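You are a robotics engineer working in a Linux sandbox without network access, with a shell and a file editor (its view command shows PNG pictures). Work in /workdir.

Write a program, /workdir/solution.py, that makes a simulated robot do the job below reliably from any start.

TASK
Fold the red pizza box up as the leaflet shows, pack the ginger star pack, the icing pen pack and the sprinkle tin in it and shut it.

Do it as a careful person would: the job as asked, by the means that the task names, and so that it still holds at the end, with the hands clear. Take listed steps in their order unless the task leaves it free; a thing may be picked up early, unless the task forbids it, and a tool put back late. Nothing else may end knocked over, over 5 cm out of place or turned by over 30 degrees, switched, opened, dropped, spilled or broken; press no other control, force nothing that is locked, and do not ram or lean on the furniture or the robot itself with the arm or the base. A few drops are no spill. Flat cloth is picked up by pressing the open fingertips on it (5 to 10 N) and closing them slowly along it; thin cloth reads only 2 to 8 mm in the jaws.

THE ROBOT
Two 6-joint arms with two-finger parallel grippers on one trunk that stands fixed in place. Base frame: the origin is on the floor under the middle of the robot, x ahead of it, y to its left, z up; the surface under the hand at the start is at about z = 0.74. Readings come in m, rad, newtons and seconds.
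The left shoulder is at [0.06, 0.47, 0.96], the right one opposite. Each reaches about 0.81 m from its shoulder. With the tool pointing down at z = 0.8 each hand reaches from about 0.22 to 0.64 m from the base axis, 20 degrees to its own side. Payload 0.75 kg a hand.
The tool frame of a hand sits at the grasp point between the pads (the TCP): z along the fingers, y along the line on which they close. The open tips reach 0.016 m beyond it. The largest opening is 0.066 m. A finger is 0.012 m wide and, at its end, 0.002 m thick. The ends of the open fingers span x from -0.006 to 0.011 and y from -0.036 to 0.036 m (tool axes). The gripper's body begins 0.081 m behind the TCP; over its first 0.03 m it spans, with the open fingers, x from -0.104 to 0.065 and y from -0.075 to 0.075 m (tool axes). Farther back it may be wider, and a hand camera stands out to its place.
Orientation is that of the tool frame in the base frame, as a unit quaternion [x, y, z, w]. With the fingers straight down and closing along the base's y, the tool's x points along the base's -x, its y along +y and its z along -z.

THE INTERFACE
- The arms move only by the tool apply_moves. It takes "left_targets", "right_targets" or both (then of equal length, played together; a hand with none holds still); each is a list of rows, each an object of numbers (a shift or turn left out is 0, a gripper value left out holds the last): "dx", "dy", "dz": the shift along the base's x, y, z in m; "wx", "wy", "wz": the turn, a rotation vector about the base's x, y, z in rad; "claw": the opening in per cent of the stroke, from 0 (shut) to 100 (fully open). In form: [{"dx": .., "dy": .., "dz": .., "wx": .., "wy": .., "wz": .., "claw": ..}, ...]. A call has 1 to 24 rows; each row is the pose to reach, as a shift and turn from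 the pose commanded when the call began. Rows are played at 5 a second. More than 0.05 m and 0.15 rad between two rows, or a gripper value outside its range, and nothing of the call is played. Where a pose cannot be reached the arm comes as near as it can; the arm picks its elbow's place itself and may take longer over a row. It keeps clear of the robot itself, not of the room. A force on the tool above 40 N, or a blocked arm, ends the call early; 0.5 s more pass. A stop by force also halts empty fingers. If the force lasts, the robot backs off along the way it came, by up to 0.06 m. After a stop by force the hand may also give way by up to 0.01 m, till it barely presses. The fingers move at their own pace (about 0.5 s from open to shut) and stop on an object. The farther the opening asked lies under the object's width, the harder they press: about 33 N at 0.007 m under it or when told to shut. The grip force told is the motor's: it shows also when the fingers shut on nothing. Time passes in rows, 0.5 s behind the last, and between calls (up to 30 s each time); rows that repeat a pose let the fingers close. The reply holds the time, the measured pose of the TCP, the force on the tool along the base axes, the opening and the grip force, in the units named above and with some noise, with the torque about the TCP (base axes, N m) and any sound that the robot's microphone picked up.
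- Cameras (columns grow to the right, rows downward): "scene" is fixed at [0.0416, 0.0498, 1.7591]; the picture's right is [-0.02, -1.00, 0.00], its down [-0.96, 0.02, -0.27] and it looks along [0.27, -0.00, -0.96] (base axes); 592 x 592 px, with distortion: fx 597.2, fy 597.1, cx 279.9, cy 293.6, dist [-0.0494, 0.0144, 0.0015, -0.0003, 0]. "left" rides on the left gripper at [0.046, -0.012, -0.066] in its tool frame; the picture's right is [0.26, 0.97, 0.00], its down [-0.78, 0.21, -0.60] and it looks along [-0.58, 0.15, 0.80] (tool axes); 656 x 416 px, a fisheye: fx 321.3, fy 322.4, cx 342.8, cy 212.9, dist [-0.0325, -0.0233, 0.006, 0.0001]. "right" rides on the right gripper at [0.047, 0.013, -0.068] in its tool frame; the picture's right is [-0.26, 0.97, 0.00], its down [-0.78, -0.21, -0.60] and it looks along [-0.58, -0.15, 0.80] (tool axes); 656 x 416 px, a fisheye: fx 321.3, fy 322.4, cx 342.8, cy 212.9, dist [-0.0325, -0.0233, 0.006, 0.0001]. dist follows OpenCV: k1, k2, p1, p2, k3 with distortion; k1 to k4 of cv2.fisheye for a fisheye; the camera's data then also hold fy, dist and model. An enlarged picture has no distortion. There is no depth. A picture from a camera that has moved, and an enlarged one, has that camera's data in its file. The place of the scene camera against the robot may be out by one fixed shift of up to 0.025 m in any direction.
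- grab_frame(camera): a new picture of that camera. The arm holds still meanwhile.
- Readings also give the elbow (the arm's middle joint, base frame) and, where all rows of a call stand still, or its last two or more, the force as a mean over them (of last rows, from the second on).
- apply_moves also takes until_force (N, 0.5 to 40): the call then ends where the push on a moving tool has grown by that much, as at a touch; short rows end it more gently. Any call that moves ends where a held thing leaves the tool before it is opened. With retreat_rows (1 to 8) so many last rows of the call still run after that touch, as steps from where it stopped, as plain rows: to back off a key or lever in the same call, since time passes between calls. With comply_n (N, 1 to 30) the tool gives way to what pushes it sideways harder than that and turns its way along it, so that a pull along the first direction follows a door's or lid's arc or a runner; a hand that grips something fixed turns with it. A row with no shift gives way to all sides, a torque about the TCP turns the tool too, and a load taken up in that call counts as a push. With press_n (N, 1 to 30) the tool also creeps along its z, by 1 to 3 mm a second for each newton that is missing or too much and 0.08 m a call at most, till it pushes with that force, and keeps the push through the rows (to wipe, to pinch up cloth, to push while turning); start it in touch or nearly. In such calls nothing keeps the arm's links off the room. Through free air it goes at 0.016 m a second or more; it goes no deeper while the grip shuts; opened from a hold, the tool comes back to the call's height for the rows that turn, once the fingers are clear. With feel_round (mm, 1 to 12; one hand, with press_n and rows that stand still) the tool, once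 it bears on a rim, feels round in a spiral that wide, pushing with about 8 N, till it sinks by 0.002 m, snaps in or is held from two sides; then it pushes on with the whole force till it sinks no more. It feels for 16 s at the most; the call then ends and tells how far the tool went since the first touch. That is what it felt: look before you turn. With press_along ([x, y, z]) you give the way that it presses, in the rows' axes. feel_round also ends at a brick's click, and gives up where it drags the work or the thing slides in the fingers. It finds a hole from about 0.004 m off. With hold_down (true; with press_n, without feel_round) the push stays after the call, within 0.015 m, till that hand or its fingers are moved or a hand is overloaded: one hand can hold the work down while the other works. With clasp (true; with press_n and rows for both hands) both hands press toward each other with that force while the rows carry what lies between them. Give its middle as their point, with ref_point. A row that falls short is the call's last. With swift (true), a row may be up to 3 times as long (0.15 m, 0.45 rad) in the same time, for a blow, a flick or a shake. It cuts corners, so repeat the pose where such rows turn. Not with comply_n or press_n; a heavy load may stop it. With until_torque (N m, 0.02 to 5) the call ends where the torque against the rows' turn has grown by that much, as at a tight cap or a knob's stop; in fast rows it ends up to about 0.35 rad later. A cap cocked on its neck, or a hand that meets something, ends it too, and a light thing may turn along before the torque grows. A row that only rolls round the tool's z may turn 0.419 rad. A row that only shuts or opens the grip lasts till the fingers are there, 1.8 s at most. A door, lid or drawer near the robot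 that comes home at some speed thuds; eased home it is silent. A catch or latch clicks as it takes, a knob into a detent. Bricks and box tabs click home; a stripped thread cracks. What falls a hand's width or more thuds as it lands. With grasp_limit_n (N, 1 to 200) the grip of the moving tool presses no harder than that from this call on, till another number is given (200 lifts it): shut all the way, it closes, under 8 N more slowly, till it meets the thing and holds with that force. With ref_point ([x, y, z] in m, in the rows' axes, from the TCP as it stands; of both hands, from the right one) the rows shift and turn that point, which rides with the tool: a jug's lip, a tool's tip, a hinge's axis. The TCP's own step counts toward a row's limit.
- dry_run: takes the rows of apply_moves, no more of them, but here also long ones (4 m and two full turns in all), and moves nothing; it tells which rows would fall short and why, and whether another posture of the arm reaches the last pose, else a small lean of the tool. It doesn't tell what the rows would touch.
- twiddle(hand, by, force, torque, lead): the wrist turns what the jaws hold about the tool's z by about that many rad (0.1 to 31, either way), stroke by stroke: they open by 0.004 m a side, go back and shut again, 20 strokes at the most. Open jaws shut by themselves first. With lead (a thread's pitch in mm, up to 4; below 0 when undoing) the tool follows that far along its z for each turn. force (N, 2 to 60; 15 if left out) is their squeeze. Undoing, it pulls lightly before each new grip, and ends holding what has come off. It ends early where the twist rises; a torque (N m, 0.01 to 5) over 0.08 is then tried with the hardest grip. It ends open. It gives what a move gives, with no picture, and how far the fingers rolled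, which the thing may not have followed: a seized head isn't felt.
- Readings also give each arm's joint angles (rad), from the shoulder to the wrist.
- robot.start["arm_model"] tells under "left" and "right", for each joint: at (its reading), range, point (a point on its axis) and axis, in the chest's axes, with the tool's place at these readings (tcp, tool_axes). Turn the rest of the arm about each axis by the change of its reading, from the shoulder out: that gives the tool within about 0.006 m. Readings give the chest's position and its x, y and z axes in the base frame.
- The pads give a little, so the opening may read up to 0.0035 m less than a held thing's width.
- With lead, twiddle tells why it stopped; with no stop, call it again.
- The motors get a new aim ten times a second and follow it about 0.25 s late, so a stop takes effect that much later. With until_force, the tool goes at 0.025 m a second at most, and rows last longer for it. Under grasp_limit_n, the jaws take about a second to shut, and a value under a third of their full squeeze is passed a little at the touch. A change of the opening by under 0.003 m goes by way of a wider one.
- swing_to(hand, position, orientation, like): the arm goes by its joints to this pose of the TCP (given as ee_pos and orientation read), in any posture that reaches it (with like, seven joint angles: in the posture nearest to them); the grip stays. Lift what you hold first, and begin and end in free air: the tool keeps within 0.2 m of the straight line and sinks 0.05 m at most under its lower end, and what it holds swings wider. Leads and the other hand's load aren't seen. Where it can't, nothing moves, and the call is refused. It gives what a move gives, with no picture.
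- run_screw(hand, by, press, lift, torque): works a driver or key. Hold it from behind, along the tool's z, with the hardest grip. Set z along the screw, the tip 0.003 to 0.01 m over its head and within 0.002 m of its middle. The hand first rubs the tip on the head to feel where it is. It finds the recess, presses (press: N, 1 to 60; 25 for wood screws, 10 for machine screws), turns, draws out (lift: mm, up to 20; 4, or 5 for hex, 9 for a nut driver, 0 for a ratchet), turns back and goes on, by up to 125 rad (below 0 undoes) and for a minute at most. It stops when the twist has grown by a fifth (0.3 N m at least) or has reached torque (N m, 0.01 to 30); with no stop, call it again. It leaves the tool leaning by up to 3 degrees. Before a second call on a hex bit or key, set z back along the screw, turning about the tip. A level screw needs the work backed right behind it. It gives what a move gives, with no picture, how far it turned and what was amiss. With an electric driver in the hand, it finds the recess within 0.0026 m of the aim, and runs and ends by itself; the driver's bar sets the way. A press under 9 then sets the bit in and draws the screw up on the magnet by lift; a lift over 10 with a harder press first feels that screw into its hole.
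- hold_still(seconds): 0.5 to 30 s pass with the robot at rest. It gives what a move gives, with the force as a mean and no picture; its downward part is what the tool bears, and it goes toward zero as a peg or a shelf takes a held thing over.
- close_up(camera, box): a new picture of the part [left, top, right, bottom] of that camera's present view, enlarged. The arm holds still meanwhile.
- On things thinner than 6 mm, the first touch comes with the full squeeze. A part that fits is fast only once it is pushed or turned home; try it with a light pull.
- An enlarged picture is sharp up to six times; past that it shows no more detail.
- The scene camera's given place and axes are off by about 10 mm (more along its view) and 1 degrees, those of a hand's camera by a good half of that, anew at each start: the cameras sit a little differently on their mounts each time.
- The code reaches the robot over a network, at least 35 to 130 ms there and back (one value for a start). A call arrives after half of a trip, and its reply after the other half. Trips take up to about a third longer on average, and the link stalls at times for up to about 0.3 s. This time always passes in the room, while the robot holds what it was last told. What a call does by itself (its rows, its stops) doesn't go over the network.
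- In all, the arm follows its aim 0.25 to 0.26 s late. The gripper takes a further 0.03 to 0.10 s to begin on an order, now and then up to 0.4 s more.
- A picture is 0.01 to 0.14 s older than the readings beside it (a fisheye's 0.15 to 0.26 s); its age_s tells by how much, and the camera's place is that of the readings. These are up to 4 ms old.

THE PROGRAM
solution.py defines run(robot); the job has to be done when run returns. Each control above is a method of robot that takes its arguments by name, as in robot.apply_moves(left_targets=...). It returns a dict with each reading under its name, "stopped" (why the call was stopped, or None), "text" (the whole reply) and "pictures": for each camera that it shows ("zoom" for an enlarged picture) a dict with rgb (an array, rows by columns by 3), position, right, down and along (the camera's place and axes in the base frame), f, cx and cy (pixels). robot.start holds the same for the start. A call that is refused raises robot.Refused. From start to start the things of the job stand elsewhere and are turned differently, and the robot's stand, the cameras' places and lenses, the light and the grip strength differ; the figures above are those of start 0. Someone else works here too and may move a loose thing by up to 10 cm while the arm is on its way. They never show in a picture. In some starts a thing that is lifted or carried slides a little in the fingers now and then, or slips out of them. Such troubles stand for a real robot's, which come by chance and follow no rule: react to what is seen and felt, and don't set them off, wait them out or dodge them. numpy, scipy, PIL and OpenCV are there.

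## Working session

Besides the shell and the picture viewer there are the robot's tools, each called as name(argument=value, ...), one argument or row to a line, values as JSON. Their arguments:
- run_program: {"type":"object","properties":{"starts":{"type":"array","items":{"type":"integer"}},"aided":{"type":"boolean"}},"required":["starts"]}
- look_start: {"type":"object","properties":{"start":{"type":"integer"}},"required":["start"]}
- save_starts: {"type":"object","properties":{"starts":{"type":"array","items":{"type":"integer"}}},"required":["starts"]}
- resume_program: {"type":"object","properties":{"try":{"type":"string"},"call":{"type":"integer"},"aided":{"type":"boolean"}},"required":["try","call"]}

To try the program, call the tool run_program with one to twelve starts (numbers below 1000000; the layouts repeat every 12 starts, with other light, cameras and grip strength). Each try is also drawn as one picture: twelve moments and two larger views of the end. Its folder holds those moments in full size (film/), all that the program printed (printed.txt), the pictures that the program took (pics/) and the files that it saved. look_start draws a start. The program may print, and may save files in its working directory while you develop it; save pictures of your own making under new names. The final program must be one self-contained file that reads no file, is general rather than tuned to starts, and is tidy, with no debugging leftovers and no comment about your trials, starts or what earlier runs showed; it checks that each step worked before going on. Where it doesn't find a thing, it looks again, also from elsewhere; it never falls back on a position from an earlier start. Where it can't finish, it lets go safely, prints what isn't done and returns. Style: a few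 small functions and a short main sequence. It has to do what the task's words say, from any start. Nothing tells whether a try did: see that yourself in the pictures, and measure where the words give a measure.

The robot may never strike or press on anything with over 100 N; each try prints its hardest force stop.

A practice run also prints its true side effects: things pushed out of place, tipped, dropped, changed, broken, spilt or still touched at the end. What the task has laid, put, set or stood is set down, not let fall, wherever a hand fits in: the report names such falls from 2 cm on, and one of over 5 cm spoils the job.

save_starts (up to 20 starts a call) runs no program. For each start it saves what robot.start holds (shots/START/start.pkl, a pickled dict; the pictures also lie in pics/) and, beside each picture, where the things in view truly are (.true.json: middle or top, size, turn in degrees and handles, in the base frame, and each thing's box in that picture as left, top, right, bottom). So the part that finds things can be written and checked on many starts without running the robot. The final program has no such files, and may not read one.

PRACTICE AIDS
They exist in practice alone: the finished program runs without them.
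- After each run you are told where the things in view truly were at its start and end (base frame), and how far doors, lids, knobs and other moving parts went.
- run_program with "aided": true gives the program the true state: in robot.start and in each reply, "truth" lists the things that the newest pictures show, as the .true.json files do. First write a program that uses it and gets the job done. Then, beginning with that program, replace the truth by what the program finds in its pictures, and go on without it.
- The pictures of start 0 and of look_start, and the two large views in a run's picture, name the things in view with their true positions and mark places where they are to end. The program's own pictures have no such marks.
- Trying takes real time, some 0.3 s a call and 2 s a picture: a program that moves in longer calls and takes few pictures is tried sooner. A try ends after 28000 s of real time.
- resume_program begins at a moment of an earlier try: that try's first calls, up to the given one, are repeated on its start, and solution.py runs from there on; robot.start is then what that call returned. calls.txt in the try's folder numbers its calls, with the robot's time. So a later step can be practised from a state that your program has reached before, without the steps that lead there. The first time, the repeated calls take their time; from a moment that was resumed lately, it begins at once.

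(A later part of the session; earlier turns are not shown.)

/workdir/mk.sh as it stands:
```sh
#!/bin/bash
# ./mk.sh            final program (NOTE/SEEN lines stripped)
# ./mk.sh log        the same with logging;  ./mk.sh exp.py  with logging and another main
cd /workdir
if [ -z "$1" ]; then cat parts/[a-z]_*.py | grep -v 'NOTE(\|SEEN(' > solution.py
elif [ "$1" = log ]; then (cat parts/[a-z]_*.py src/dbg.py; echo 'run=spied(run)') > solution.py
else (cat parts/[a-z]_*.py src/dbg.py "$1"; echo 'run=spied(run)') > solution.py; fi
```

run_program(
  starts=[152,200,212,224,236],
  aided=true,
)

```text
start 152: the program ran to its end; ended at 149 s after 93 calls; force stops 0; side effects: none; picture: runs/062_start152/film.png
truly, at the start (base frame, m): red pizza box middle [0.422, -0.311, 0.741], turned 130.0 degrees; ginger star pack middle [0.634, -0.083, 0.753], turned 172.0 degrees; red pizza box inside top [0.421, -0.312, 0.743], turned 130.0 degrees; icing pen pack middle [0.435, -0.067, 0.75], turned 125.0 degrees; sprinkle tin middle [0.508, -0.017, 0.753], turned 161.0 degrees; red pizza box right side middle [0.353, -0.228, 0.741], turned to -0.0 degrees (shut 90.0, open 0.0); red pizza box right back ear middle [0.266, -0.3, 0.741], turned to 0.0 degrees (shut 90.0, open 0.0); red pizza box back wall middle [0.335, -0.383, 0.741], turned to -0.0 degrees (shut 90.0, open 0.0); red pizza box right front ear middle [0.44, -0.156, 0.741], turned to -0.0 degrees (shut 90.0, open 0.0); red pizza box front wall middle [0.509, -0.239, 0.741], turned to -0.0 degrees (shut 90.0, open 0.0); red pizza box wall top middle [0.532, -0.22, 0.741], turned to -0.0 degrees (shut 90.0, open 0.0); red pizza box left side middle [0.491, -0.394, 0.741], turned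 to -0.0 degrees (shut 90.0, open 0.0); red pizza box left back ear middle [0.404, -0.466, 0.741], turned to 0.0 degrees (shut 90.0, open 0.0); red pizza box inner wall middle [0.555, -0.201, 0.741], turned to -0.0 degrees (shut 90.0, open 0.0); red pizza box right lid wing middle [0.187, -0.379, 0.741], turned to 0.0 degrees (shut 90.0, open 0.0); red pizza box lid middle [0.252, -0.452, 0.741], turned to 0.0 degrees (shut 90.0, open 0.0)
truly, at the end (base frame, m): red pizza box middle [0.422, -0.311, 0.741], turned 130.0 degrees; ginger star pack middle [0.634, -0.083, 0.753], turned 172.0 degrees; red pizza box inside top [0.421, -0.312, 0.743], turned 130.0 degrees; icing pen pack middle [0.435, -0.067, 0.75], turned 125.0 degrees; sprinkle tin middle [0.508, -0.017, 0.753], turned 161.0 degrees; red pizza box left back ear middle [0.404, -0.466, 0.741], turned to 0.0 degrees (shut 90.0, open 0.0); leaflet middle [0.534, -0.526, 0.873], turned -137.0 degrees; red pizza box back wall middle [0.335, -0.383, 0.741], turned to -0.0 degrees (shut 90.0, open 0.0); red pizza box left lid wing middle [0.311, -0.53, 0.741], turned to 0.0 degrees (shut 90.0, open 0.0); red pizza box lid middle [0.252, -0.452, 0.741], turned to 0.0 degrees (shut 90.0, open 0.0); red pizza box left side middle [0.491, -0.394, 0.741], turned to -0.0 degrees (shut 90.0, open 0.0); red pizza box right front ear middle [0.44, -0.156, 0.741], turned to -0.0 degrees (shut 90.0, open 0.0); red pizza box right back ear middle [0.266, -0.3, 0.741], turned to 0.0 degrees (shut 90.0, open 0.0); red pizza box right lid wing middle [0.187, -0.379, 0.741], turned to 0.0 degrees (shut 90.0, open 0.0); red pizza box right side middle [0.353, -0.228, 0.741], turned to -0.0 degrees (shut 90.0, open 0.0);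 red pizza box lid flap middle [0.172, -0.518, 0.741], turned to 0.0 degrees (shut 90.0, open 0.0)
truly, parts that move: red pizza box right side turns from 90 (shut) to 0 (open) degrees: -0 at the start, -0 to -0 on the way, -0 at the end; red pizza box right back ear turns from 90 (shut) to 0 (open) degrees: 0 at the start, 0 to 0 on the way, 0 at the end; red pizza box back wall turns from 90 (shut) to 0 (open) degrees: -0 at the start, -0 to -0 on the way, -0 at the end; red pizza box right front ear turns from 90 (shut) to 0 (open) degrees: -0 at the start, -0 to -0 on the way, -0 at the end; red pizza box front wall turns from 90 (shut) to 0 (open) degrees: -0 at the start, -0 to -0 on the way, -0 at the end; red pizza box wall top turns from 90 (shut) to 0 (open) degrees: -0 at the start, -0 to -0 on the way, -0 at the end; red pizza box left side turns from 90 (shut) to 0 (open) degrees: -0 at the start, -0 to -0 on the way, -0 at the end; red pizza box left back ear turns from 90 (shut) to 0 (open) degrees: 0 at the start, 0 to 0 on the way, 0 at the end
CAL ['r2:0.23', 'r13:0.43', 'l2:0.16', 'l13:0.26'] box [ 0.43  -0.305 -0.868] share 0.82 table [ 0.72 -0.69] 0.279 [[0.637, -0.075], [0.439, -0.061], [0.511, -0.011]]

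start 200: the program ran to its end; ended at 153 s after 93 calls; force stops 0; side effects: none; picture: runs/062_start200/film.png
truly, at the start (base frame, m): red pizza box middle [0.422, -0.311, 0.741], turned 130.0 degrees; ginger star pack middle [0.634, -0.083, 0.753], turned 172.0 degrees; red pizza box inside top [0.421, -0.312, 0.743], turned 130.0 degrees; icing pen pack middle [0.435, -0.067, 0.75], turned 125.0 degrees; sprinkle tin middle [0.508, -0.017, 0.753], turned 161.0 degrees; red pizza box right front ear middle [0.44, -0.156, 0.741], turned to -0.0 degrees (shut 90.0, open 0.0); red pizza box right side middle [0.353, -0.228, 0.741], turned to -0.0 degrees (shut 90.0, open 0.0); red pizza box back wall middle [0.335, -0.383, 0.741], turned to -0.0 degrees (shut 90.0, open 0.0); red pizza box front wall middle [0.509, -0.239, 0.741], turned to -0.0 degrees (shut 90.0, open 0.0); red pizza box left side middle [0.491, -0.394, 0.741], turned to -0.0 degrees (shut 90.0, open 0.0); red pizza box right back ear middle [0.266, -0.3, 0.741], turned to 0.0 degrees (shut 90.0, open 0.0); leaflet middle [0.534, -0.526, 0.873], turned -137.0 degrees; red pizza box wall top middle [0.532, -0.22, 0.741], turned to -0.0 degrees (shut 90.0, open 0.0); red pizza box left back ear middle [0.404, -0.466, 0.741], turned to 0.0 degrees (shut 90.0, open 0.0); red pizza box left front ear middle [0.578, -0.322, 0.741], turned to -0.0 degrees (shut 90.0, open 0.0); red pizza box inner wall middle [0.555, -0.201, 0.741], turned to -0.0 degrees (shut 90.0, open 0.0)
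truly, at the end (base frame, m): red pizza box middle [0.422, -0.311, 0.741], turned 130.0 degrees; ginger star pack middle [0.634, -0.083, 0.753], turned 172.0 degrees; red pizza box inside top [0.421, -0.312, 0.743], turned 130.0 degrees; icing pen pack middle [0.435, -0.067, 0.75], turned 125.0 degrees; sprinkle tin middle [0.508, -0.017, 0.753], turned 161.0 degrees; red pizza box left back ear middle [0.404, -0.466, 0.741], turned to 0.0 degrees (shut 90.0, open 0.0); leaflet middle [0.534, -0.526, 0.873], turned -137.0 degrees; red pizza box back wall middle [0.335, -0.383, 0.741], turned to -0.0 degrees (shut 90.0, open 0.0); red pizza box left lid wing middle [0.311, -0.53, 0.741], turned to 0.0 degrees (shut 90.0, open 0.0); red pizza box lid middle [0.252, -0.452, 0.741], turned to 0.0 degrees (shut 90.0, open 0.0); red pizza box left side middle [0.491, -0.394, 0.741], turned to -0.0 degrees (shut 90.0, open 0.0); red pizza box right front ear middle [0.44, -0.156, 0.741], turned to -0.0 degrees (shut 90.0, open 0.0); red pizza box right back ear middle [0.266, -0.3, 0.741], turned to 0.0 degrees (shut 90.0, open 0.0); red pizza box right lid wing middle [0.187, -0.379, 0.741], turned to 0.0 degrees (shut 90.0, open 0.0); red pizza box lid flap middle [0.172, -0.518, 0.741], turned to 0.0 degrees (shut 90.0, open 0.0); red pizza box right side middle [0.353, -0.228, 0.741], turned to -0.0 degrees (shut 90.0, open 0.0)
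truly, parts that move: red pizza box right front ear turns from 90 (shut) to 0 (open) degrees: -0 at the start, -0 to -0 on the way, -0 at the end; red pizza box right side turns from 90 (shut) to 0 (open) degrees: -0 at the start, -0 to -0 on the way, -0 at the end; red pizza box back wall turns from 90 (shut) to 0 (open) degrees: -0 at the start, -0 to -0 on the way, -0 at the end; red pizza box front wall turns from 90 (shut) to 0 (open) degrees: -0 at the start, -0 to -0 on the way, -0 at the end; red pizza box left side turns from 90 (shut) to 0 (open) degrees: -0 at the start, -0 to -0 on the way, -0 at the end; red pizza box right back ear turns from 90 (shut) to 0 (open) degrees: 0 at the start, 0 to 0 on the way, 0 at the end; red pizza box wall top turns from 90 (shut) to 0 (open) degrees: -0 at the start, -0 to -0 on the way, -0 at the end; red pizza box left back ear turns from 90 (shut) to 0 (open) degrees: 0 at the start, 0 to 0 on the way, 0 at the end
CAL ['r2:0.23', 'r13:0.43', 'l2:0.12', 'l13:0.23'] box [ 0.429 -0.305 -0.867] share 0.87 table [ 0.72 -0.69] 0.278 [[0.638, -0.074], [0.438, -0.061], [0.51, -0.01]]

start 212: the program ran to its end; ended at 152 s after 93 calls; force stops 0; side effects: none; picture: runs/062_start212/film.png
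truly, at the start (base frame, m): red pizza box middle [0.422, -0.311, 0.741], turned 130.0 degrees; ginger star pack middle [0.634, -0.083, 0.753], turned 172.0 degrees; red pizza box inside top [0.421, -0.312, 0.743], turned 130.0 degrees; icing pen pack middle [0.435, -0.067, 0.75], turned 125.0 degrees; sprinkle tin middle [0.508, -0.017, 0.753], turned 161.0 degrees; red pizza box back wall middle [0.335, -0.383, 0.741], turned to -0.0 degrees (shut 90.0, open 0.0); leaflet middle [0.534, -0.526, 0.873], turned -137.0 degrees; red pizza box right front ear middle [0.44, -0.156, 0.741], turned to -0.0 degrees (shut 90.0, open 0.0); red pizza box left back ear middle [0.404, -0.466, 0.741], turned to 0.0 degrees (shut 90.0, open 0.0); red pizza box right back ear middle [0.266, -0.3, 0.741], turned to 0.0 degrees (shut 90.0, open 0.0); red pizza box left side middle [0.491, -0.394, 0.741], turned to -0.0 degrees (shut 90.0, open 0.0); red pizza box lid middle [0.252, -0.452, 0.741], turned to 0.0 degrees (shut 90.0, open 0.0); red pizza box right side middle [0.353, -0.228, 0.741], turned to -0.0 degrees (shut 90.0, open 0.0); red pizza box left lid wing middle [0.311, -0.53, 0.741], turned to 0.0 degrees (shut 90.0, open 0.0); red pizza box right lid wing middle [0.187, -0.379, 0.741], turned to 0.0 degrees (shut 90.0, open 0.0); red pizza box front wall middle [0.509, -0.239, 0.741], turned to -0.0 degrees (shut 90.0, open 0.0)
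truly, at the end (base frame, m): red pizza box middle [0.422, -0.311, 0.741], turned 130.0 degrees; ginger star pack middle [0.634, -0.083, 0.753], turned 172.0 degrees; red pizza box inside top [0.421, -0.312, 0.743], turned 130.0 degrees; icing pen pack middle [0.435, -0.067, 0.75], turned 125.0 degrees; sprinkle tin middle [0.508, -0.017, 0.753], turned 161.0 degrees; red pizza box left back ear middle [0.404, -0.466, 0.741], turned to 0.0 degrees (shut 90.0, open 0.0); leaflet middle [0.534, -0.526, 0.873], turned -137.0 degrees; red pizza box back wall middle [0.335, -0.383, 0.741], turned to -0.0 degrees (shut 90.0, open 0.0); red pizza box left lid wing middle [0.311, -0.53, 0.741], turned to 0.0 degrees (shut 90.0, open 0.0); red pizza box lid middle [0.252, -0.452, 0.741], turned to 0.0 degrees (shut 90.0, open 0.0); red pizza box left side middle [0.491, -0.394, 0.741], turned to -0.0 degrees (shut 90.0, open 0.0); red pizza box right front ear middle [0.44, -0.156, 0.741], turned to -0.0 degrees (shut 90.0, open 0.0); red pizza box right back ear middle [0.266, -0.3, 0.741], turned to 0.0 degrees (shut 90.0, open 0.0); red pizza box right lid wing middle [0.187, -0.379, 0.741], turned to 0.0 degrees (shut 90.0, open 0.0); red pizza box right side middle [0.353, -0.228, 0.741], turned to -0.0 degrees (shut 90.0, open 0.0); red pizza box lid flap middle [0.172, -0.518, 0.741], turned to 0.0 degrees (shut 90.0, open 0.0)
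truly, parts that move: red pizza box back wall turns from 90 (shut) to 0 (open) degrees: -0 at the start, -0 to -0 on the way, -0 at the end; red pizza box right front ear turns from 90 (shut) to 0 (open) degrees: -0 at the start, -0 to -0 on the way, -0 at the end; red pizza box left back ear turns from 90 (shut) to 0 (open) degrees: 0 at the start, 0 to 0 on the way, 0 at the end; red pizza box right back ear turns from 90 (shut) to 0 (open) degrees: 0 at the start, 0 to 0 on the way, 0 at the end; red pizza box left side turns from 90 (shut) to 0 (open) degrees: -0 at the start, -0 to -0 on the way, -0 at the end; red pizza box lid turns from 90 (shut) to 0 (open) degrees: 0 at the start, 0 to 0 on the way, 0 at the end; red pizza box right side turns from 90 (shut) to 0 (open) degrees: -0 at the start, -0 to -0 on the way, -0 at the end; red pizza box left lid wing turns from 90 (shut) to 0 (open) degrees: 0 at the start, 0 to 0 on the way, 0 at the end
CAL ['r2:0.21', 'r13:0.41', 'l2:0.23', 'l13:0.28'] box [ 0.429 -0.304 -0.866] share 0.85 table [ 0.72 -0.69] 0.278 [[0.638, -0.073], [0.439, -0.06], [0.51, -0.009]]

start 224: the program ran to its end; ended at 154 s after 93 calls; force stops 0; side effects: none; picture: runs/062_start224/film.png
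truly, at the start (base frame, m): red pizza box middle [0.422, -0.311, 0.741], turned 130.0 degrees; ginger star pack middle [0.634, -0.083, 0.753], turned 172.0 degrees; red pizza box inside top [0.421, -0.312, 0.743], turned 130.0 degrees; icing pen pack middle [0.435, -0.067, 0.75], turned 125.0 degrees; sprinkle tin middle [0.508, -0.017, 0.753], turned 161.0 degrees; red pizza box right side middle [0.353, -0.228, 0.741], turned to -0.0 degrees (shut 90.0, open 0.0); red pizza box right back ear middle [0.266, -0.3, 0.741], turned to 0.0 degrees (shut 90.0, open 0.0); red pizza box right front ear middle [0.44, -0.156, 0.741], turned to -0.0 degrees (shut 90.0, open 0.0); red pizza box back wall middle [0.335, -0.383, 0.741], turned to -0.0 degrees (shut 90.0, open 0.0); red pizza box right lid wing middle [0.187, -0.379, 0.741], turned to 0.0 degrees (shut 90.0, open 0.0); red pizza box front wall middle [0.509, -0.239, 0.741], turned to -0.0 degrees (shut 90.0, open 0.0); red pizza box lid middle [0.252, -0.452, 0.741], turned to 0.0 degrees (shut 90.0, open 0.0); red pizza box left side middle [0.491, -0.394, 0.741], turned to -0.0 degrees (shut 90.0, open 0.0); red pizza box left back ear middle [0.404, -0.466, 0.741], turned to 0.0 degrees (shut 90.0, open 0.0); red pizza box wall top middle [0.532, -0.22, 0.741], turned to -0.0 degrees (shut 90.0, open 0.0); leaflet middle [0.534, -0.526, 0.873], turned -137.0 degrees
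truly, at the end (base frame, m): red pizza box middle [0.422, -0.311, 0.741], turned 130.0 degrees; ginger star pack middle [0.634, -0.083, 0.753], turned 172.0 degrees; red pizza box inside top [0.421, -0.312, 0.743], turned 130.0 degrees; icing pen pack middle [0.435, -0.067, 0.75], turned 125.0 degrees; sprinkle tin middle [0.508, -0.017, 0.753], turned 161.0 degrees; red pizza box left back ear middle [0.404, -0.466, 0.741], turned to 0.0 degrees (shut 90.0, open 0.0); leaflet middle [0.534, -0.526, 0.873], turned -137.0 degrees; red pizza box back wall middle [0.335, -0.383, 0.741], turned to -0.0 degrees (shut 90.0, open 0.0); red pizza box left lid wing middle [0.311, -0.53, 0.741], turned to 0.0 degrees (shut 90.0, open 0.0); red pizza box lid middle [0.252, -0.452, 0.741], turned to 0.0 degrees (shut 90.0, open 0.0); red pizza box left side middle [0.491, -0.394, 0.741], turned to -0.0 degrees (shut 90.0, open 0.0); red pizza box right front ear middle [0.44, -0.156, 0.741], turned to -0.0 degrees (shut 90.0, open 0.0); red pizza box right back ear middle [0.266, -0.3, 0.741], turned to 0.0 degrees (shut 90.0, open 0.0); red pizza box right lid wing middle [0.187, -0.379, 0.741], turned to 0.0 degrees (shut 90.0, open 0.0); red pizza box lid flap middle [0.172, -0.518, 0.741], turned to 0.0 degrees (shut 90.0, open 0.0); red pizza box right side middle [0.353, -0.228, 0.741], turned to -0.0 degrees (shut 90.0, open 0.0)
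truly, parts that move: red pizza box right side turns from 90 (shut) to 0 (open) degrees: -0 at the start, -0 to -0 on the way, -0 at the end; red pizza box right back ear turns from 90 (shut) to 0 (open) degrees: 0 at the start, 0 to 0 on the way, 0 at the end; red pizza box right front ear turns from 90 (shut) to 0 (open) degrees: -0 at the start, -0 to -0 on the way, -0 at the end; red pizza box back wall turns from 90 (shut) to 0 (open) degrees: -0 at the start, -0 to -0 on the way, -0 at the end; red pizza box right lid wing turns from 90 (shut) to 0 (open) degrees: 0 at the start, 0 to 0 on the way, 0 at the end; red pizza box front wall turns from 90 (shut) to 0 (open) degrees: -0 at the start, -0 to -0 on the way, -0 at the end; red pizza box lid turns from 90 (shut) to 0 (open) degrees: 0 at the start, 0 to 0 on the way, 0 at the end; red pizza box left side turns from 90 (shut) to 0 (open) degrees: -0 at the start, -0 to -0 on the way, -0 at the end
CAL ['r2:0.24', 'r13:0.37', 'l2:0.22', 'l13:0.25'] box [ 0.43  -0.304 -0.867] share 0.81 table [ 0.72 -0.69] 0.278 [[0.637, -0.073], [0.439, -0.06], [0.51, -0.009]]

start 236: the program ran to its end; ended at 149 s after 93 calls; force stops 0; side effects: none; picture: runs/062_start236/film.png
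truly, at the start (base frame, m): red pizza box middle [0.422, -0.311, 0.741], turned 130.0 degrees; ginger star pack middle [0.634, -0.083, 0.753], turned 172.0 degrees; red pizza box inside top [0.421, -0.312, 0.743], turned 130.0 degrees; icing pen pack middle [0.435, -0.067, 0.75], turned 125.0 degrees; sprinkle tin middle [0.508, -0.017, 0.753], turned 161.0 degrees; red pizza box right back ear middle [0.266, -0.3, 0.741], turned to 0.0 degrees (shut 90.0, open 0.0); red pizza box back wall middle [0.335, -0.383, 0.741], turned to -0.0 degrees (shut 90.0, open 0.0); red pizza box right side middle [0.353, -0.228, 0.741], turned to -0.0 degrees (shut 90.0, open 0.0); red pizza box right lid wing middle [0.187, -0.379, 0.741], turned to 0.0 degrees (shut 90.0, open 0.0); red pizza box lid middle [0.252, -0.452, 0.741], turned to 0.0 degrees (shut 90.0, open 0.0); red pizza box left back ear middle [0.404, -0.466, 0.741], turned to 0.0 degrees (shut 90.0, open 0.0); red pizza box left side middle [0.491, -0.394, 0.741], turned to -0.0 degrees (shut 90.0, open 0.0); red pizza box right front ear middle [0.44, -0.156, 0.741], turned to -0.0 degrees (shut 90.0, open 0.0); red pizza box left lid wing middle [0.311, -0.53, 0.741], turned to 0.0 degrees (shut 90.0, open 0.0); red pizza box front wall middle [0.509, -0.239, 0.741], turned to -0.0 degrees (shut 90.0, open 0.0); red pizza box lid flap middle [0.172, -0.518, 0.741], turned to 0.0 degrees (shut 90.0, open 0.0)
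truly, at the end (base frame, m): red pizza box middle [0.422, -0.311, 0.741], turned 130.0 degrees; ginger star pack middle [0.634, -0.083, 0.753], turned 172.0 degrees; red pizza box inside top [0.421, -0.312, 0.743], turned 130.0 degrees; icing pen pack middle [0.435, -0.067, 0.75], turned 125.0 degrees; sprinkle tin middle [0.508, -0.017, 0.753], turned 161.0 degrees; red pizza box left back ear middle [0.404, -0.466, 0.741], turned to 0.0 degrees (shut 90.0, open 0.0); leaflet middle [0.534, -0.526, 0.873], turned -137.0 degrees; red pizza box back wall middle [0.335, -0.383, 0.741], turned to -0.0 degrees (shut 90.0, open 0.0); red pizza box left lid wing middle [0.311, -0.53, 0.741], turned to 0.0 degrees (shut 90.0, open 0.0); red pizza box lid middle [0.252, -0.452, 0.741], turned to 0.0 degrees (shut 90.0, open 0.0); red pizza box left side middle [0.491, -0.394, 0.741], turned to -0.0 degrees (shut 90.0, open 0.0); red pizza box right front ear middle [0.44, -0.156, 0.741], turned to -0.0 degrees (shut 90.0, open 0.0); red pizza box right back ear middle [0.266, -0.3, 0.741], turned to 0.0 degrees (shut 90.0, open 0.0); red pizza box right lid wing middle [0.187, -0.379, 0.741], turned to 0.0 degrees (shut 90.0, open 0.0); red pizza box lid flap middle [0.172, -0.518, 0.741], turned to 0.0 degrees (shut 90.0, open 0.0); red pizza box right side middle [0.353, -0.228, 0.741], turned to -0.0 degrees (shut 90.0, open 0.0)
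truly, parts that move: red pizza box right back ear turns from 90 (shut) to 0 (open) degrees: 0 at the start, 0 to 0 on the way, 0 at the end; red pizza box back wall turns from 90 (shut) to 0 (open) degrees: -0 at the start, -0 to -0 on the way, -0 at the end; red pizza box right side turns from 90 (shut) to 0 (open) degrees: -0 at the start, -0 to -0 on the way, -0 at the end; red pizza box right lid wing turns from 90 (shut) to 0 (open) degrees: 0 at the start, 0 to 0 on the way, 0 at the end; red pizza box lid turns from 90 (shut) to 0 (open) degrees: 0 at the start, 0 to 0 on the way, 0 at the end; red pizza box left back ear turns from 90 (shut) to 0 (open) degrees: 0 at the start, 0 to 0 on the way, 0 at the end; red pizza box left side turns from 90 (shut) to 0 (open) degrees: -0 at the start, -0 to -0 on the way, -0 at the end; red pizza box right front ear turns from 90 (shut) to 0 (open) degrees: -0 at the start, -0 to -0 on the way, -0 at the end
CAL ['r2:0.28', 'r13:0.42', 'l2:0.12', 'l13:0.25'] box [ 0.429 -0.303 -0.864] share 0.86 table [ 0.72 -0.69] 0.277 [[0.639, -0.07], [0.438, -0.058], [0.509, -0.007]]
```

```bash
cd /workdir; ./mk.sh; python3 -m py_compile solution.py; grep -c 'NOTE\|SEEN(' solution.py; cp -r parts parts_v14; cp solution.py tmp/final_v14.py; wc solution.py; diff tmp/final_v13.py solution.py; tail -30 solution.py
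```

```text
0
 1781 11312 89187 solution.py
774,775c774,775
< def survey(arm):
<     """Look over the table from high up until the blank is found."""
---
> def survey(arm, box=None):
>     """Look over the table from high up: twice, and on until the blank is found if its place is not known yet."""
781,782c781
<         box = len(views) > 1 and locate_blank(views)
<         if box:
---
>         if len(views) > 1 and (box := box or locate_blank(views)):
1579c1578
<                 more = survey(left)[1]
---
>                 more = survey(left, self.box)[1]
        bench.things.pop(0)


def shut_lid(bench):
    """Bring the lid over till it is felt to go all the way down and is seen to stay there."""
    for _ in range(7):
        bench.bring(LID_STATION)
        down = (lift_lid if bench.angle(*LID) < 7 else close_lid)(bench.arms, bench.box)
        bench.watch(*LID)
        if down and bench.angle("back") > 81 and bench.angle(*LID) > 173:
            return
    raise Failed("the lid does not stay shut")


def run(robot):
    bench = Bench(robot)
    steps = [(Bench.prepare, "finding the box"), (fold_sides, "the sides"), (fold_ears, "the ears"),
             (fold_front, "the front wall"), (fold_lid_flaps, "the lid's wings and flap"),
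             (pack_things, "packing"), (shut_lid, "shutting the lid")]
    try:
        while steps:
            steps[0][0](bench)
            steps.pop(0)
        print("The box is folded, packed and shut.")
    except Failed as reason:
        print(f"Stopped, because {reason}. Not done: {', '.join(name for _, name in steps)}.")
    for arm in bench.arms:
        with suppress(Failed):
            arm.move(replace(arm.aim, gap=min(arm.gap() + 0.01, JAWS), squeeze=0, push=EZ * 0, rows=3))
            arm.park(TABLE + 0.2)
```

run_program(
  starts=[156,157,158,159,160,161,162,163,164,165,166,167],
)

```text
start 156: the program ran to its end; ended at 2187 s after 1003 calls; force stops 0; side effects: none; picture: runs/063_start156/film.png
truly, at the start (base frame, m): red pizza box middle [0.315, -0.044, 0.741], turned -179.0 degrees; ginger star pack middle [0.548, 0.277, 0.753], turned -11.0 degrees; red pizza box inside top [0.315, -0.046, 0.743], turned -179.0 degrees; icing pen pack middle [0.316, 0.277, 0.75], turned -98.0 degrees; sprinkle tin middle [0.231, 0.228, 0.753], turned -39.0 degrees; red pizza box right side middle [0.206, -0.046, 0.741], turned to -0.0 degrees (shut 90.0, open 0.0); red pizza box front wall middle [0.312, 0.069, 0.741], turned to -0.0 degrees (shut 90.0, open 0.0); red pizza box right front ear middle [0.204, 0.066, 0.741], turned to -0.0 degrees (shut 90.0, open 0.0); red pizza box wall top middle [0.311, 0.099, 0.741], turned to -0.0 degrees (shut 90.0, open 0.0); red pizza box inner wall middle [0.311, 0.129, 0.741], turned to -0.0 degrees (shut 90.0, open 0.0); red pizza box left side middle [0.423, -0.041, 0.741], turned to -0.0 degrees (shut 90.0, open 0.0); red pizza box back wall middle [0.317, -0.157, 0.741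], turned to -0.0 degrees (shut 90.0, open 0.0); red pizza box left front ear middle [0.42, 0.071, 0.741], turned to -0.0 degrees (shut 90.0, open 0.0); red pizza box right back ear middle [0.209, -0.159, 0.741], turned to 0.0 degrees (shut 90.0, open 0.0); red pizza box left back ear middle [0.425, -0.154, 0.741], turned to 0.0 degrees (shut 90.0, open 0.0); red pizza box lid middle [0.32, -0.265, 0.741], turned to 0.0 degrees (shut 90.0, open 0.0)
truly, at the end (base frame, m): red pizza box middle [0.393, 0.074, 0.741], turned -179.0 degrees; red pizza box inside top [0.393, 0.072, 0.743], turned -179.0 degrees; red pizza box wall top middle [0.391, 0.158, 0.794], turned to 90.7 degrees (shut 90.0, open 0.0); red pizza box front wall middle [0.391, 0.161, 0.768], turned to 89.5 degrees (shut 90.0, open 0.0); red pizza box lid flap middle [0.391, 0.149, 0.777], turned to 88.7 degrees (shut 90.0, open 0.0); red pizza box right lid wing middle [0.316, 0.07, 0.776], turned to 92.4 degrees (shut 90.0, open 0.0); red pizza box right side middle [0.311, 0.073, 0.768], turned to 90.0 degrees (shut 90.0, open 0.0); red pizza box lid middle [0.393, 0.067, 0.797], turned to 90.8 degrees (shut 90.0, open 0.0); red pizza box left side middle [0.474, 0.076, 0.768], turned to 89.8 degrees (shut 90.0, open 0.0)
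truly, parts that move: red pizza box right side turns from 90 (shut) to 0 (open) degrees: -0 at the start, -0 to 154.3 on the way, 90 at the end; red pizza box front wall turns from 90 (shut) to 0 (open) degrees: -0 at the start, -0.1 to 90.5 on the way, 89.5 at the end; red pizza box right front ear turns from 90 (shut) to 0 (open) degrees: -0 at the start, -51.6 to 163.7 on the way, 89.6 at the end; red pizza box wall top turns from 90 (shut) to 0 (open) degrees: -0 at the start, -0.2 to 97.5 on the way, 90.7 at the end; red pizza box inner wall turns from 90 (shut) to 0 (open) degrees: -0 at the start, -0.1 to 111.3 on the way, 88.6 at the end; red pizza box left side turns from 90 (shut) to 0 (open) degrees: -0 at the start, -0 to 152.8 on the way, 89.8 at the end; red pizza box back wall turns from 90 (shut) to 0 (open) degrees: -0 at the start, -0.5 to 90.5 on the way, 87.6 at the end; red pizza box left front ear turns from 90 (shut) to 0 (open) degrees: -0 at the start, -45.5 to 164.7 on the way, 89.6 at the end
The box is folded, packed and shut.

start 157: the program ran to its end; ended at 2364 s after 1057 calls; force stops 0; side effects: none; picture: runs/063_start157/film.png
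truly, at the start (base frame, m): red pizza box middle [0.404, -0.022, 0.741], turned -171.0 degrees; ginger star pack middle [0.613, 0.357, 0.753], turned 110.0 degrees; red pizza box inside top [0.404, -0.024, 0.743], turned -171.0 degrees; icing pen pack middle [0.491, 0.359, 0.75], turned -100.0 degrees; sprinkle tin middle [0.314, 0.254, 0.753], turned 58.0 degrees; red pizza box right side middle [0.297, -0.039, 0.741], turned to -0.0 degrees (shut 90.0, open 0.0); red pizza box right front ear middle [0.279, 0.072, 0.741], turned to -0.0 degrees (shut 90.0, open 0.0); red pizza box right back ear middle [0.315, -0.15, 0.741], turned to 0.0 degrees (shut 90.0, open 0.0); red pizza box front wall middle [0.386, 0.09, 0.741], turned to -0.0 degrees (shut 90.0, open 0.0); red pizza box wall top middle [0.381, 0.119, 0.741], turned to -0.0 degrees (shut 90.0, open 0.0); red pizza box back wall middle [0.422, -0.134, 0.741], turned to -0.0 degrees (shut 90.0, open 0.0); red pizza box inner wall middle [0.376, 0.148, 0.741], turned to -0.0 degrees (shut 90.0, open 0.0); red pizza box left side middle [0.511, -0.005, 0.741], turned to -0.0 degrees (shut 90.0, open 0.0); red pizza box left front ear middle [0.492, 0.106, 0.741], turned to -0.0 degrees (shut 90.0, open 0.0); red pizza box right lid wing middle [0.343, -0.259, 0.741], turned to 0.0 degrees (shut 90.0, open 0.0); red pizza box left back ear middle [0.528, -0.116, 0.741], turned to 0.0 degrees (shut 90.0, open 0.0)
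truly, at the end (base frame, m): red pizza box middle [0.388, 0.073, 0.741], turned -179.0 degrees; red pizza box inside top [0.388, 0.071, 0.743], turned -179.0 degrees; red pizza box wall top middle [0.387, 0.157, 0.795], turned to 90.0 degrees (shut 90.0, open 0.0); red pizza box front wall middle [0.387, 0.16, 0.768], turned to 89.5 degrees (shut 90.0, open 0.0); red pizza box lid flap middle [0.388, 0.148, 0.775], turned to 88.2 degrees (shut 90.0, open 0.0); red pizza box right lid wing middle [0.314, 0.069, 0.775], turned to 97.0 degrees (shut 90.0, open 0.0); red pizza box right side middle [0.307, 0.072, 0.768], turned to 90.7 degrees (shut 90.0, open 0.0); red pizza box lid middle [0.388, 0.066, 0.796], turned to 91.4 degrees (shut 90.0, open 0.0); red pizza box left side middle [0.469, 0.074, 0.768], turned to 91.2 degrees (shut 90.0, open 0.0)
truly, parts that move: red pizza box right side turns from 90 (shut) to 0 (open) degrees: -0 at the start, -0 to 151.6 on the way, 90.7 at the end; red pizza box right front ear turns from 90 (shut) to 0 (open) degrees: -0 at the start, -41.8 to 165 on the way, 89.6 at the end; red pizza box right back ear turns from 90 (shut) to 0 (open) degrees: 0 at the start, -42.2 to 164.6 on the way, 91.3 at the end; red pizza box front wall turns from 90 (shut) to 0 (open) degrees: -0 at the start, -0.1 to 90.5 on the way, 89.5 at the end; red pizza box wall top turns from 90 (shut) to 0 (open) degrees: -0 at the start, -0.2 to 97.8 on the way, 90 at the end; red pizza box back wall turns from 90 (shut) to 0 (open) degrees: -0 at the start, -0.9 to 90.5 on the way, 87.7 at the end; red pizza box inner wall turns from 90 (shut) to 0 (open) degrees: -0 at the start, -0.2 to 110.8 on the way, 89.2 at the end; red pizza box left side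 turns from 90 (shut) to 0 (open) degrees: -0 at the start, -0 to 160.5 on the way, 91.2 at the end
The box is folded, packed and shut.

start 158: the program ran to its end; ended at 2722 s after 1237 calls; force stops 1, the hardest at 40 N; side effects: none; picture: runs/063_start158/film.png
truly, at the start (base frame, m): red pizza box middle [0.4, -0.038, 0.742], turned -159.0 degrees; ginger star pack middle [0.544, 0.254, 0.753], turned 81.0 degrees; red pizza box inside top [0.4, -0.04, 0.743], turned -159.0 degrees; icing pen pack middle [0.452, 0.254, 0.75], turned -88.0 degrees; sprinkle tin middle [0.369, 0.246, 0.753], turned 172.0 degrees; red pizza box right front ear middle [0.259, 0.028, 0.741], turned to 0.0 degrees (shut 90.0, open 0.0); red pizza box right side middle [0.299, -0.077, 0.742], turned to 0.0 degrees (shut 90.0, open 0.0); red pizza box inner wall middle [0.338, 0.123, 0.741], turned to 0.0 degrees (shut 90.0, open 0.0); red pizza box front wall middle [0.359, 0.067, 0.741], turned to 0.0 degrees (shut 90.0, open 0.0); red pizza box wall top middle [0.349, 0.095, 0.741], turned to 0.0 degrees (shut 90.0, open 0.0); red pizza box left front ear middle [0.46, 0.105, 0.741], turned to 0.0 degrees (shut 90.0, open 0.0); red pizza box right back ear middle [0.339, -0.182, 0.742], turned to 0.0 degrees (shut 90.0, open 0.0); red pizza box back wall middle [0.44, -0.144, 0.742], turned to -0.0 degrees (shut 90.0, open 0.0); red pizza box left side middle [0.501, 0.0, 0.742], turned to 0.0 degrees (shut 90.0, open 0.0); red pizza box left back ear middle [0.541, -0.105, 0.742], turned to 0.0 degrees (shut 90.0, open 0.0); red pizza box right lid wing middle [0.389, -0.283, 0.742], turned to 0.0 degrees (shut 90.0, open 0.0)
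truly, at the end (base frame, m): red pizza box middle [0.39, 0.068, 0.741], turned -179.0 degrees; red pizza box inside top [0.39, 0.067, 0.743], turned -179.0 degrees; red pizza box wall top middle [0.389, 0.152, 0.795], turned to 90.3 degrees (shut 90.0, open 0.0); red pizza box front wall middle [0.389, 0.155, 0.768], turned to 89.5 degrees (shut 90.0, open 0.0); red pizza box inner wall middle [0.389, 0.148, 0.768], turned to 89.0 degrees (shut 90.0, open 0.0); red pizza box lid flap middle [0.389, 0.144, 0.773], turned to 87.8 degrees (shut 90.0, open 0.0); red pizza box right lid wing middle [0.315, 0.064, 0.774], turned to 94.6 degrees (shut 90.0, open 0.0); red pizza box right side middle [0.309, 0.067, 0.768], turned to 90.2 degrees (shut 90.0, open 0.0); red pizza box lid middle [0.39, 0.061, 0.795], turned to 92.0 degrees (shut 90.0, open 0.0); red pizza box left side middle [0.472, 0.069, 0.768], turned to 90.0 degrees (shut 90.0, open 0.0); red pizza box right back ear middle [0.339, -0.015, 0.768], turned to 91.7 degrees (shut 90.0, open 0.0)
truly, parts that move: red pizza box right front ear turns from 90 (shut) to 0 (open) degrees: 0 at the start, -48.6 to 164.5 on the way, 89.6 at the end; red pizza box right side turns from 90 (shut) to 0 (open) degrees: 0 at the start, 0 to 153.4 on the way, 90.2 at the end; red pizza box inner wall turns from 90 (shut) to 0 (open) degrees: 0 at the start, -0.1 to 100.3 on the way, 89 at the end; red pizza box front wall turns from 90 (shut) to 0 (open) degrees: 0 at the start, -0.1 to 90.5 on the way, 89.5 at the end; red pizza box wall top turns from 90 (shut) to 0 (open) degrees: 0 at the start, -0.2 to 97.5 on the way, 90.3 at the end; red pizza box left front ear turns from 90 (shut) to 0 (open) degrees: 0 at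 the start, -72.7 to 165.8 on the way, 89.6 at the end; red pizza box right back ear turns from 90 (shut) to 0 (open) degrees: 0 at the start, -49 to 165.7 on the way, 91.7 at the end; red pizza box back wall turns from 90 (shut) to 0 (open) degrees: -0 at the start, -0.8 to 90.6 on the way, 87.8 at the end
The box is folded, packed and shut.

start 159: the program ran to its end; ended at 2545 s after 1190 calls; force stops 0; side effects: none; picture: runs/063_start159/film.png
truly, at the start (base frame, m): red pizza box middle [0.384, -0.041, 0.741], turned -149.0 degrees; ginger star pack middle [0.553, 0.266, 0.753], turned -147.0 degrees; red pizza box inside top [0.385, -0.043, 0.743], turned -149.0 degrees; icing pen pack middle [0.414, 0.316, 0.75], turned -27.0 degrees; sprinkle tin middle [0.292, 0.272, 0.753], turned 170.0 degrees; red pizza box right front ear middle [0.234, 0.0, 0.741], turned to -0.0 degrees (shut 90.0, open 0.0); red pizza box front wall middle [0.326, 0.056, 0.741], turned to -0.0 degrees (shut 90.0, open 0.0); red pizza box right side middle [0.291, -0.097, 0.741], turned to -0.0 degrees (shut 90.0, open 0.0); red pizza box wall top middle [0.311, 0.082, 0.741], turned to -0.0 degrees (shut 90.0, open 0.0); red pizza box inner wall middle [0.296, 0.107, 0.741], turned to -0.0 degrees (shut 90.0, open 0.0); red pizza box left front ear middle [0.419, 0.111, 0.741], turned to -0.0 degrees (shut 90.0, open 0.0); red pizza box left side middle [0.477, 0.014, 0.741], turned to -0.0 degrees (shut 90.0, open 0.0); red pizza box right back ear middle [0.349, -0.193, 0.741], turned to 0.0 degrees (shut 90.0, open 0.0); red pizza box back wall middle [0.442, -0.139, 0.741], turned to -0.0 degrees (shut 90.0, open 0.0); red pizza box left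 back ear middle [0.535, -0.083, 0.741], turned to 0.0 degrees (shut 90.0, open 0.0); red pizza box right lid wing middle [0.415, -0.284, 0.741], turned to 0.0 degrees (shut 90.0, open 0.0)
truly, at the end (base frame, m): red pizza box middle [0.398, 0.075, 0.741], turned -179.0 degrees; red pizza box inside top [0.398, 0.073, 0.743], turned -179.0 degrees; red pizza box wall top middle [0.397, 0.158, 0.794], turned to 91.5 degrees (shut 90.0, open 0.0); red pizza box front wall middle [0.397, 0.161, 0.768], turned to 89.5 degrees (shut 90.0, open 0.0); red pizza box lid flap middle [0.397, 0.15, 0.772], turned to 87.3 degrees (shut 90.0, open 0.0); red pizza box right side middle [0.316, 0.073, 0.768], turned to 89.7 degrees (shut 90.0, open 0.0); red pizza box right lid wing middle [0.323, 0.07, 0.774], turned to 95.9 degrees (shut 90.0, open 0.0); red pizza box lid middle [0.398, 0.067, 0.794], turned to 92.5 degrees (shut 90.0, open 0.0); red pizza box left side middle [0.479, 0.076, 0.768], turned to 91.2 degrees (shut 90.0, open 0.0)
truly, parts that move: red pizza box right front ear turns from 90 (shut) to 0 (open) degrees: -0 at the start, -34.2 to 166.1 on the way, 89.6 at the end; red pizza box front wall turns from 90 (shut) to 0 (open) degrees: -0 at the start, -0.1 to 90.5 on the way, 89.5 at the end; red pizza box right side turns from 90 (shut) to 0 (open) degrees: -0 at the start, -0 to 149.8 on the way, 89.7 at the end; red pizza box wall top turns from 90 (shut) to 0 (open) degrees: -0 at the start, -0.2 to 97.2 on the way, 91.5 at the end; red pizza box inner wall turns from 90 (shut) to 0 (open) degrees: -0 at the start, -0.1 to 107.1 on the way, 87.7 at the end; red pizza box left front ear turns from 90 (shut) to 0 (open) degrees: -0 at the start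, -71.6 to 165.2 on the way, 89.6 at the end; red pizza box left side turns from 90 (shut) to 0 (open) degrees: -0 at the start, -0 to 160.7 on the way, 91.2 at the end; red pizza box right back ear turns from 90 (shut) to 0 (open) degrees: 0 at the start, -34.7 to 164.4 on the way, 89.5 at the end
The box is folded, packed and shut.

start 160: the program ran to its end; ended at 2289 s after 1087 calls; force stops 1, the hardest at 40 N; side effects: none; picture: runs/063_start160/film.png
truly, at the start (base frame, m): red pizza box middle [0.502, -0.028, 0.741], turned -179.0 degrees; ginger star pack middle [0.563, 0.31, 0.753], turned -33.0 degrees; red pizza box inside top [0.502, -0.03, 0.743], turned -179.0 degrees; icing pen pack middle [0.384, 0.37, 0.75], turned 95.0 degrees; sprinkle tin middle [0.35, 0.214, 0.753], turned -160.0 degrees; red pizza box right side middle [0.394, -0.029, 0.741], turned to -0.0 degrees (shut 90.0, open 0.0); red pizza box right front ear middle [0.393, 0.083, 0.741], turned to -0.0 degrees (shut 90.0, open 0.0); red pizza box right back ear middle [0.395, -0.142, 0.741], turned to 0.0 degrees (shut 90.0, open 0.0); red pizza box front wall middle [0.501, 0.085, 0.741], turned to -0.0 degrees (shut 90.0, open 0.0); red pizza box back wall middle [0.503, -0.141, 0.741], turned to -0.0 degrees (shut 90.0, open 0.0); red pizza box wall top middle [0.5, 0.115, 0.741], turned to -0.0 degrees (shut 90.0, open 0.0); red pizza box inner wall middle [0.5, 0.145, 0.741], turned to -0.0 degrees (shut 90.0, open 0.0); red pizza box right lid wing middle [0.406, -0.254, 0.741], turned to 0.0 degrees (shut 90.0, open 0.0); red pizza box left side middle [0.61, -0.027, 0.741], turned to -0.0 degrees (shut 90.0, open 0.0); red pizza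 box lid middle [0.504, -0.249, 0.741], turned to 0.0 degrees (shut 90.0, open 0.0); red pizza box left front ear middle [0.609, 0.086, 0.741], turned to -0.0 degrees (shut 90.0, open 0.0)
truly, at the end (base frame, m): red pizza box middle [0.409, 0.077, 0.741], turned -179.0 degrees; red pizza box inside top [0.409, 0.075, 0.743], turned -179.0 degrees; red pizza box wall top middle [0.408, 0.16, 0.795], turned to 89.9 degrees (shut 90.0, open 0.0); red pizza box front wall middle [0.407, 0.163, 0.768], turned to 89.5 degrees (shut 90.0, open 0.0); red pizza box lid flap middle [0.408, 0.152, 0.773], turned to 87.5 degrees (shut 90.0, open 0.0); red pizza box right lid wing middle [0.333, 0.072, 0.774], turned to 92.5 degrees (shut 90.0, open 0.0); red pizza box right side middle [0.327, 0.076, 0.768], turned to 89.8 degrees (shut 90.0, open 0.0); red pizza box lid middle [0.409, 0.069, 0.795], turned to 92.3 degrees (shut 90.0, open 0.0); red pizza box left side middle [0.49, 0.078, 0.768], turned to 91.1 degrees (shut 90.0, open 0.0)
truly, parts that move: red pizza box right side turns from 90 (shut) to 0 (open) degrees: -0 at the start, -0 to 152 on the way, 89.8 at the end; red pizza box right front ear turns from 90 (shut) to 0 (open) degrees: -0 at the start, -42.9 to 164.6 on the way, 89.6 at the end; red pizza box right back ear turns from 90 (shut) to 0 (open) degrees: 0 at the start, -43.3 to 165.3 on the way, 90.5 at the end; red pizza box front wall turns from 90 (shut) to 0 (open) degrees: -0 at the start, -0.1 to 90.5 on the way, 89.5 at the end; red pizza box back wall turns from 90 (shut) to 0 (open) degrees: -0 at the start, -0.8 to 90.5 on the way, 87.7 at the end; red pizza box wall top turns from 90 (shut) to 0 (open) degrees: -0 at the start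, -0.3 to 97.1 on the way, 89.9 at the end; red pizza box inner wall turns from 90 (shut) to 0 (open) degrees: -0 at the start, -0.2 to 100.6 on the way, 89.3 at the end; red pizza box right lid wing turns from 90 (shut) to 0 (open) degrees: 0 at the start, 0 to 155.6 on the way, 92.5 at the end
The box is folded, packed and shut.

start 161: the program ran to its end; ended at 2433 s after 1145 calls; force stops 0; side effects: none; picture: runs/063_start161/film.png
truly, at the start (base frame, m): red pizza box middle [0.438, -0.076, 0.741], turned 159.0 degrees; ginger star pack middle [0.558, 0.371, 0.753], turned 36.0 degrees; red pizza box inside top [0.437, -0.078, 0.743], turned 159.0 degrees; icing pen pack middle [0.328, 0.369, 0.75], turned 20.0 degrees; sprinkle tin middle [0.514, 0.26, 0.753], turned -82.0 degrees; red pizza box right front ear middle [0.376, 0.067, 0.741], turned to -0.0 degrees (shut 90.0, open 0.0); red pizza box inner wall middle [0.498, 0.085, 0.741], turned to -0.0 degrees (shut 90.0, open 0.0); red pizza box right side middle [0.337, -0.038, 0.741], turned to -0.0 degrees (shut 90.0, open 0.0); red pizza box wall top middle [0.488, 0.058, 0.741], turned to -0.0 degrees (shut 90.0, open 0.0); red pizza box right back ear middle [0.297, -0.144, 0.741], turned to 0.0 degrees (shut 90.0, open 0.0); red pizza box front wall middle [0.478, 0.03, 0.741], turned to -0.0 degrees (shut 90.0, open 0.0); red pizza box back wall middle [0.398, -0.182, 0.741], turned to -0.0 degrees (shut 90.0, open 0.0); red pizza box right lid wing middle [0.268, -0.252, 0.741], turned to 0.0 degrees (shut 90.0, open 0.0); red pizza box left front ear middle [0.578, -0.009, 0.741], turned to -0.0 degrees (shut 90.0, open 0.0); red pizza box lid middle [0.36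, -0.283, 0.741], turned to 0.0 degrees (shut 90.0, open 0.0); red pizza box left side middle [0.539, -0.114, 0.741], turned to -0.0 degrees (shut 90.0, open 0.0)
truly, at the end (base frame, m): red pizza box middle [0.397, 0.073, 0.741], turned 180.0 degrees; red pizza box inside top [0.397, 0.071, 0.743], turned 180.0 degrees; red pizza box wall top middle [0.397, 0.156, 0.794], turned to 92.8 degrees (shut 90.0, open 0.0); red pizza box front wall middle [0.397, 0.16, 0.768], turned to 89.5 degrees (shut 90.0, open 0.0); red pizza box lid flap middle [0.397, 0.148, 0.777], turned to 88.7 degrees (shut 90.0, open 0.0); red pizza box right lid wing middle [0.32, 0.07, 0.776], turned to 89.8 degrees (shut 90.0, open 0.0); red pizza box right side middle [0.316, 0.073, 0.768], turned to 89.9 degrees (shut 90.0, open 0.0); red pizza box lid middle [0.397, 0.066, 0.797], turned to 90.7 degrees (shut 90.0, open 0.0); red pizza box left side middle [0.478, 0.072, 0.768], turned to 91.2 degrees (shut 90.0, open 0.0)
truly, parts that move: red pizza box right front ear turns from 90 (shut) to 0 (open) degrees: -0 at the start, -48.2 to 166.5 on the way, 89.6 at the end; red pizza box inner wall turns from 90 (shut) to 0 (open) degrees: -0 at the start, -0.2 to 100.6 on the way, 86.5 at the end; red pizza box right side turns from 90 (shut) to 0 (open) degrees: -0 at the start, -0 to 153.4 on the way, 89.9 at the end; red pizza box wall top turns from 90 (shut) to 0 (open) degrees: -0 at the start, -0.2 to 97.3 on the way, 92.8 at the end; red pizza box right back ear turns from 90 (shut) to 0 (open) degrees: 0 at the start, -48.6 to 164.6 on the way, 90.3 at the end; red pizza box front wall turns from 90 (shut) to 0 (open) degrees: -0 at the start, -0.1 to 90.5 on the way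, 89.5 at the end; red pizza box back wall turns from 90 (shut) to 0 (open) degrees: -0 at the start, -0.7 to 90.5 on the way, 87.6 at the end; red pizza box right lid wing turns from 90 (shut) to 0 (open) degrees: 0 at the start, 0 to 151.4 on the way, 89.8 at the end
The box is folded, packed and shut.

start 162: the program ran to its end; ended at 2340 s after 1106 calls; force stops 2, the hardest at 40 N; side effects: none; picture: runs/063_start162/film.png
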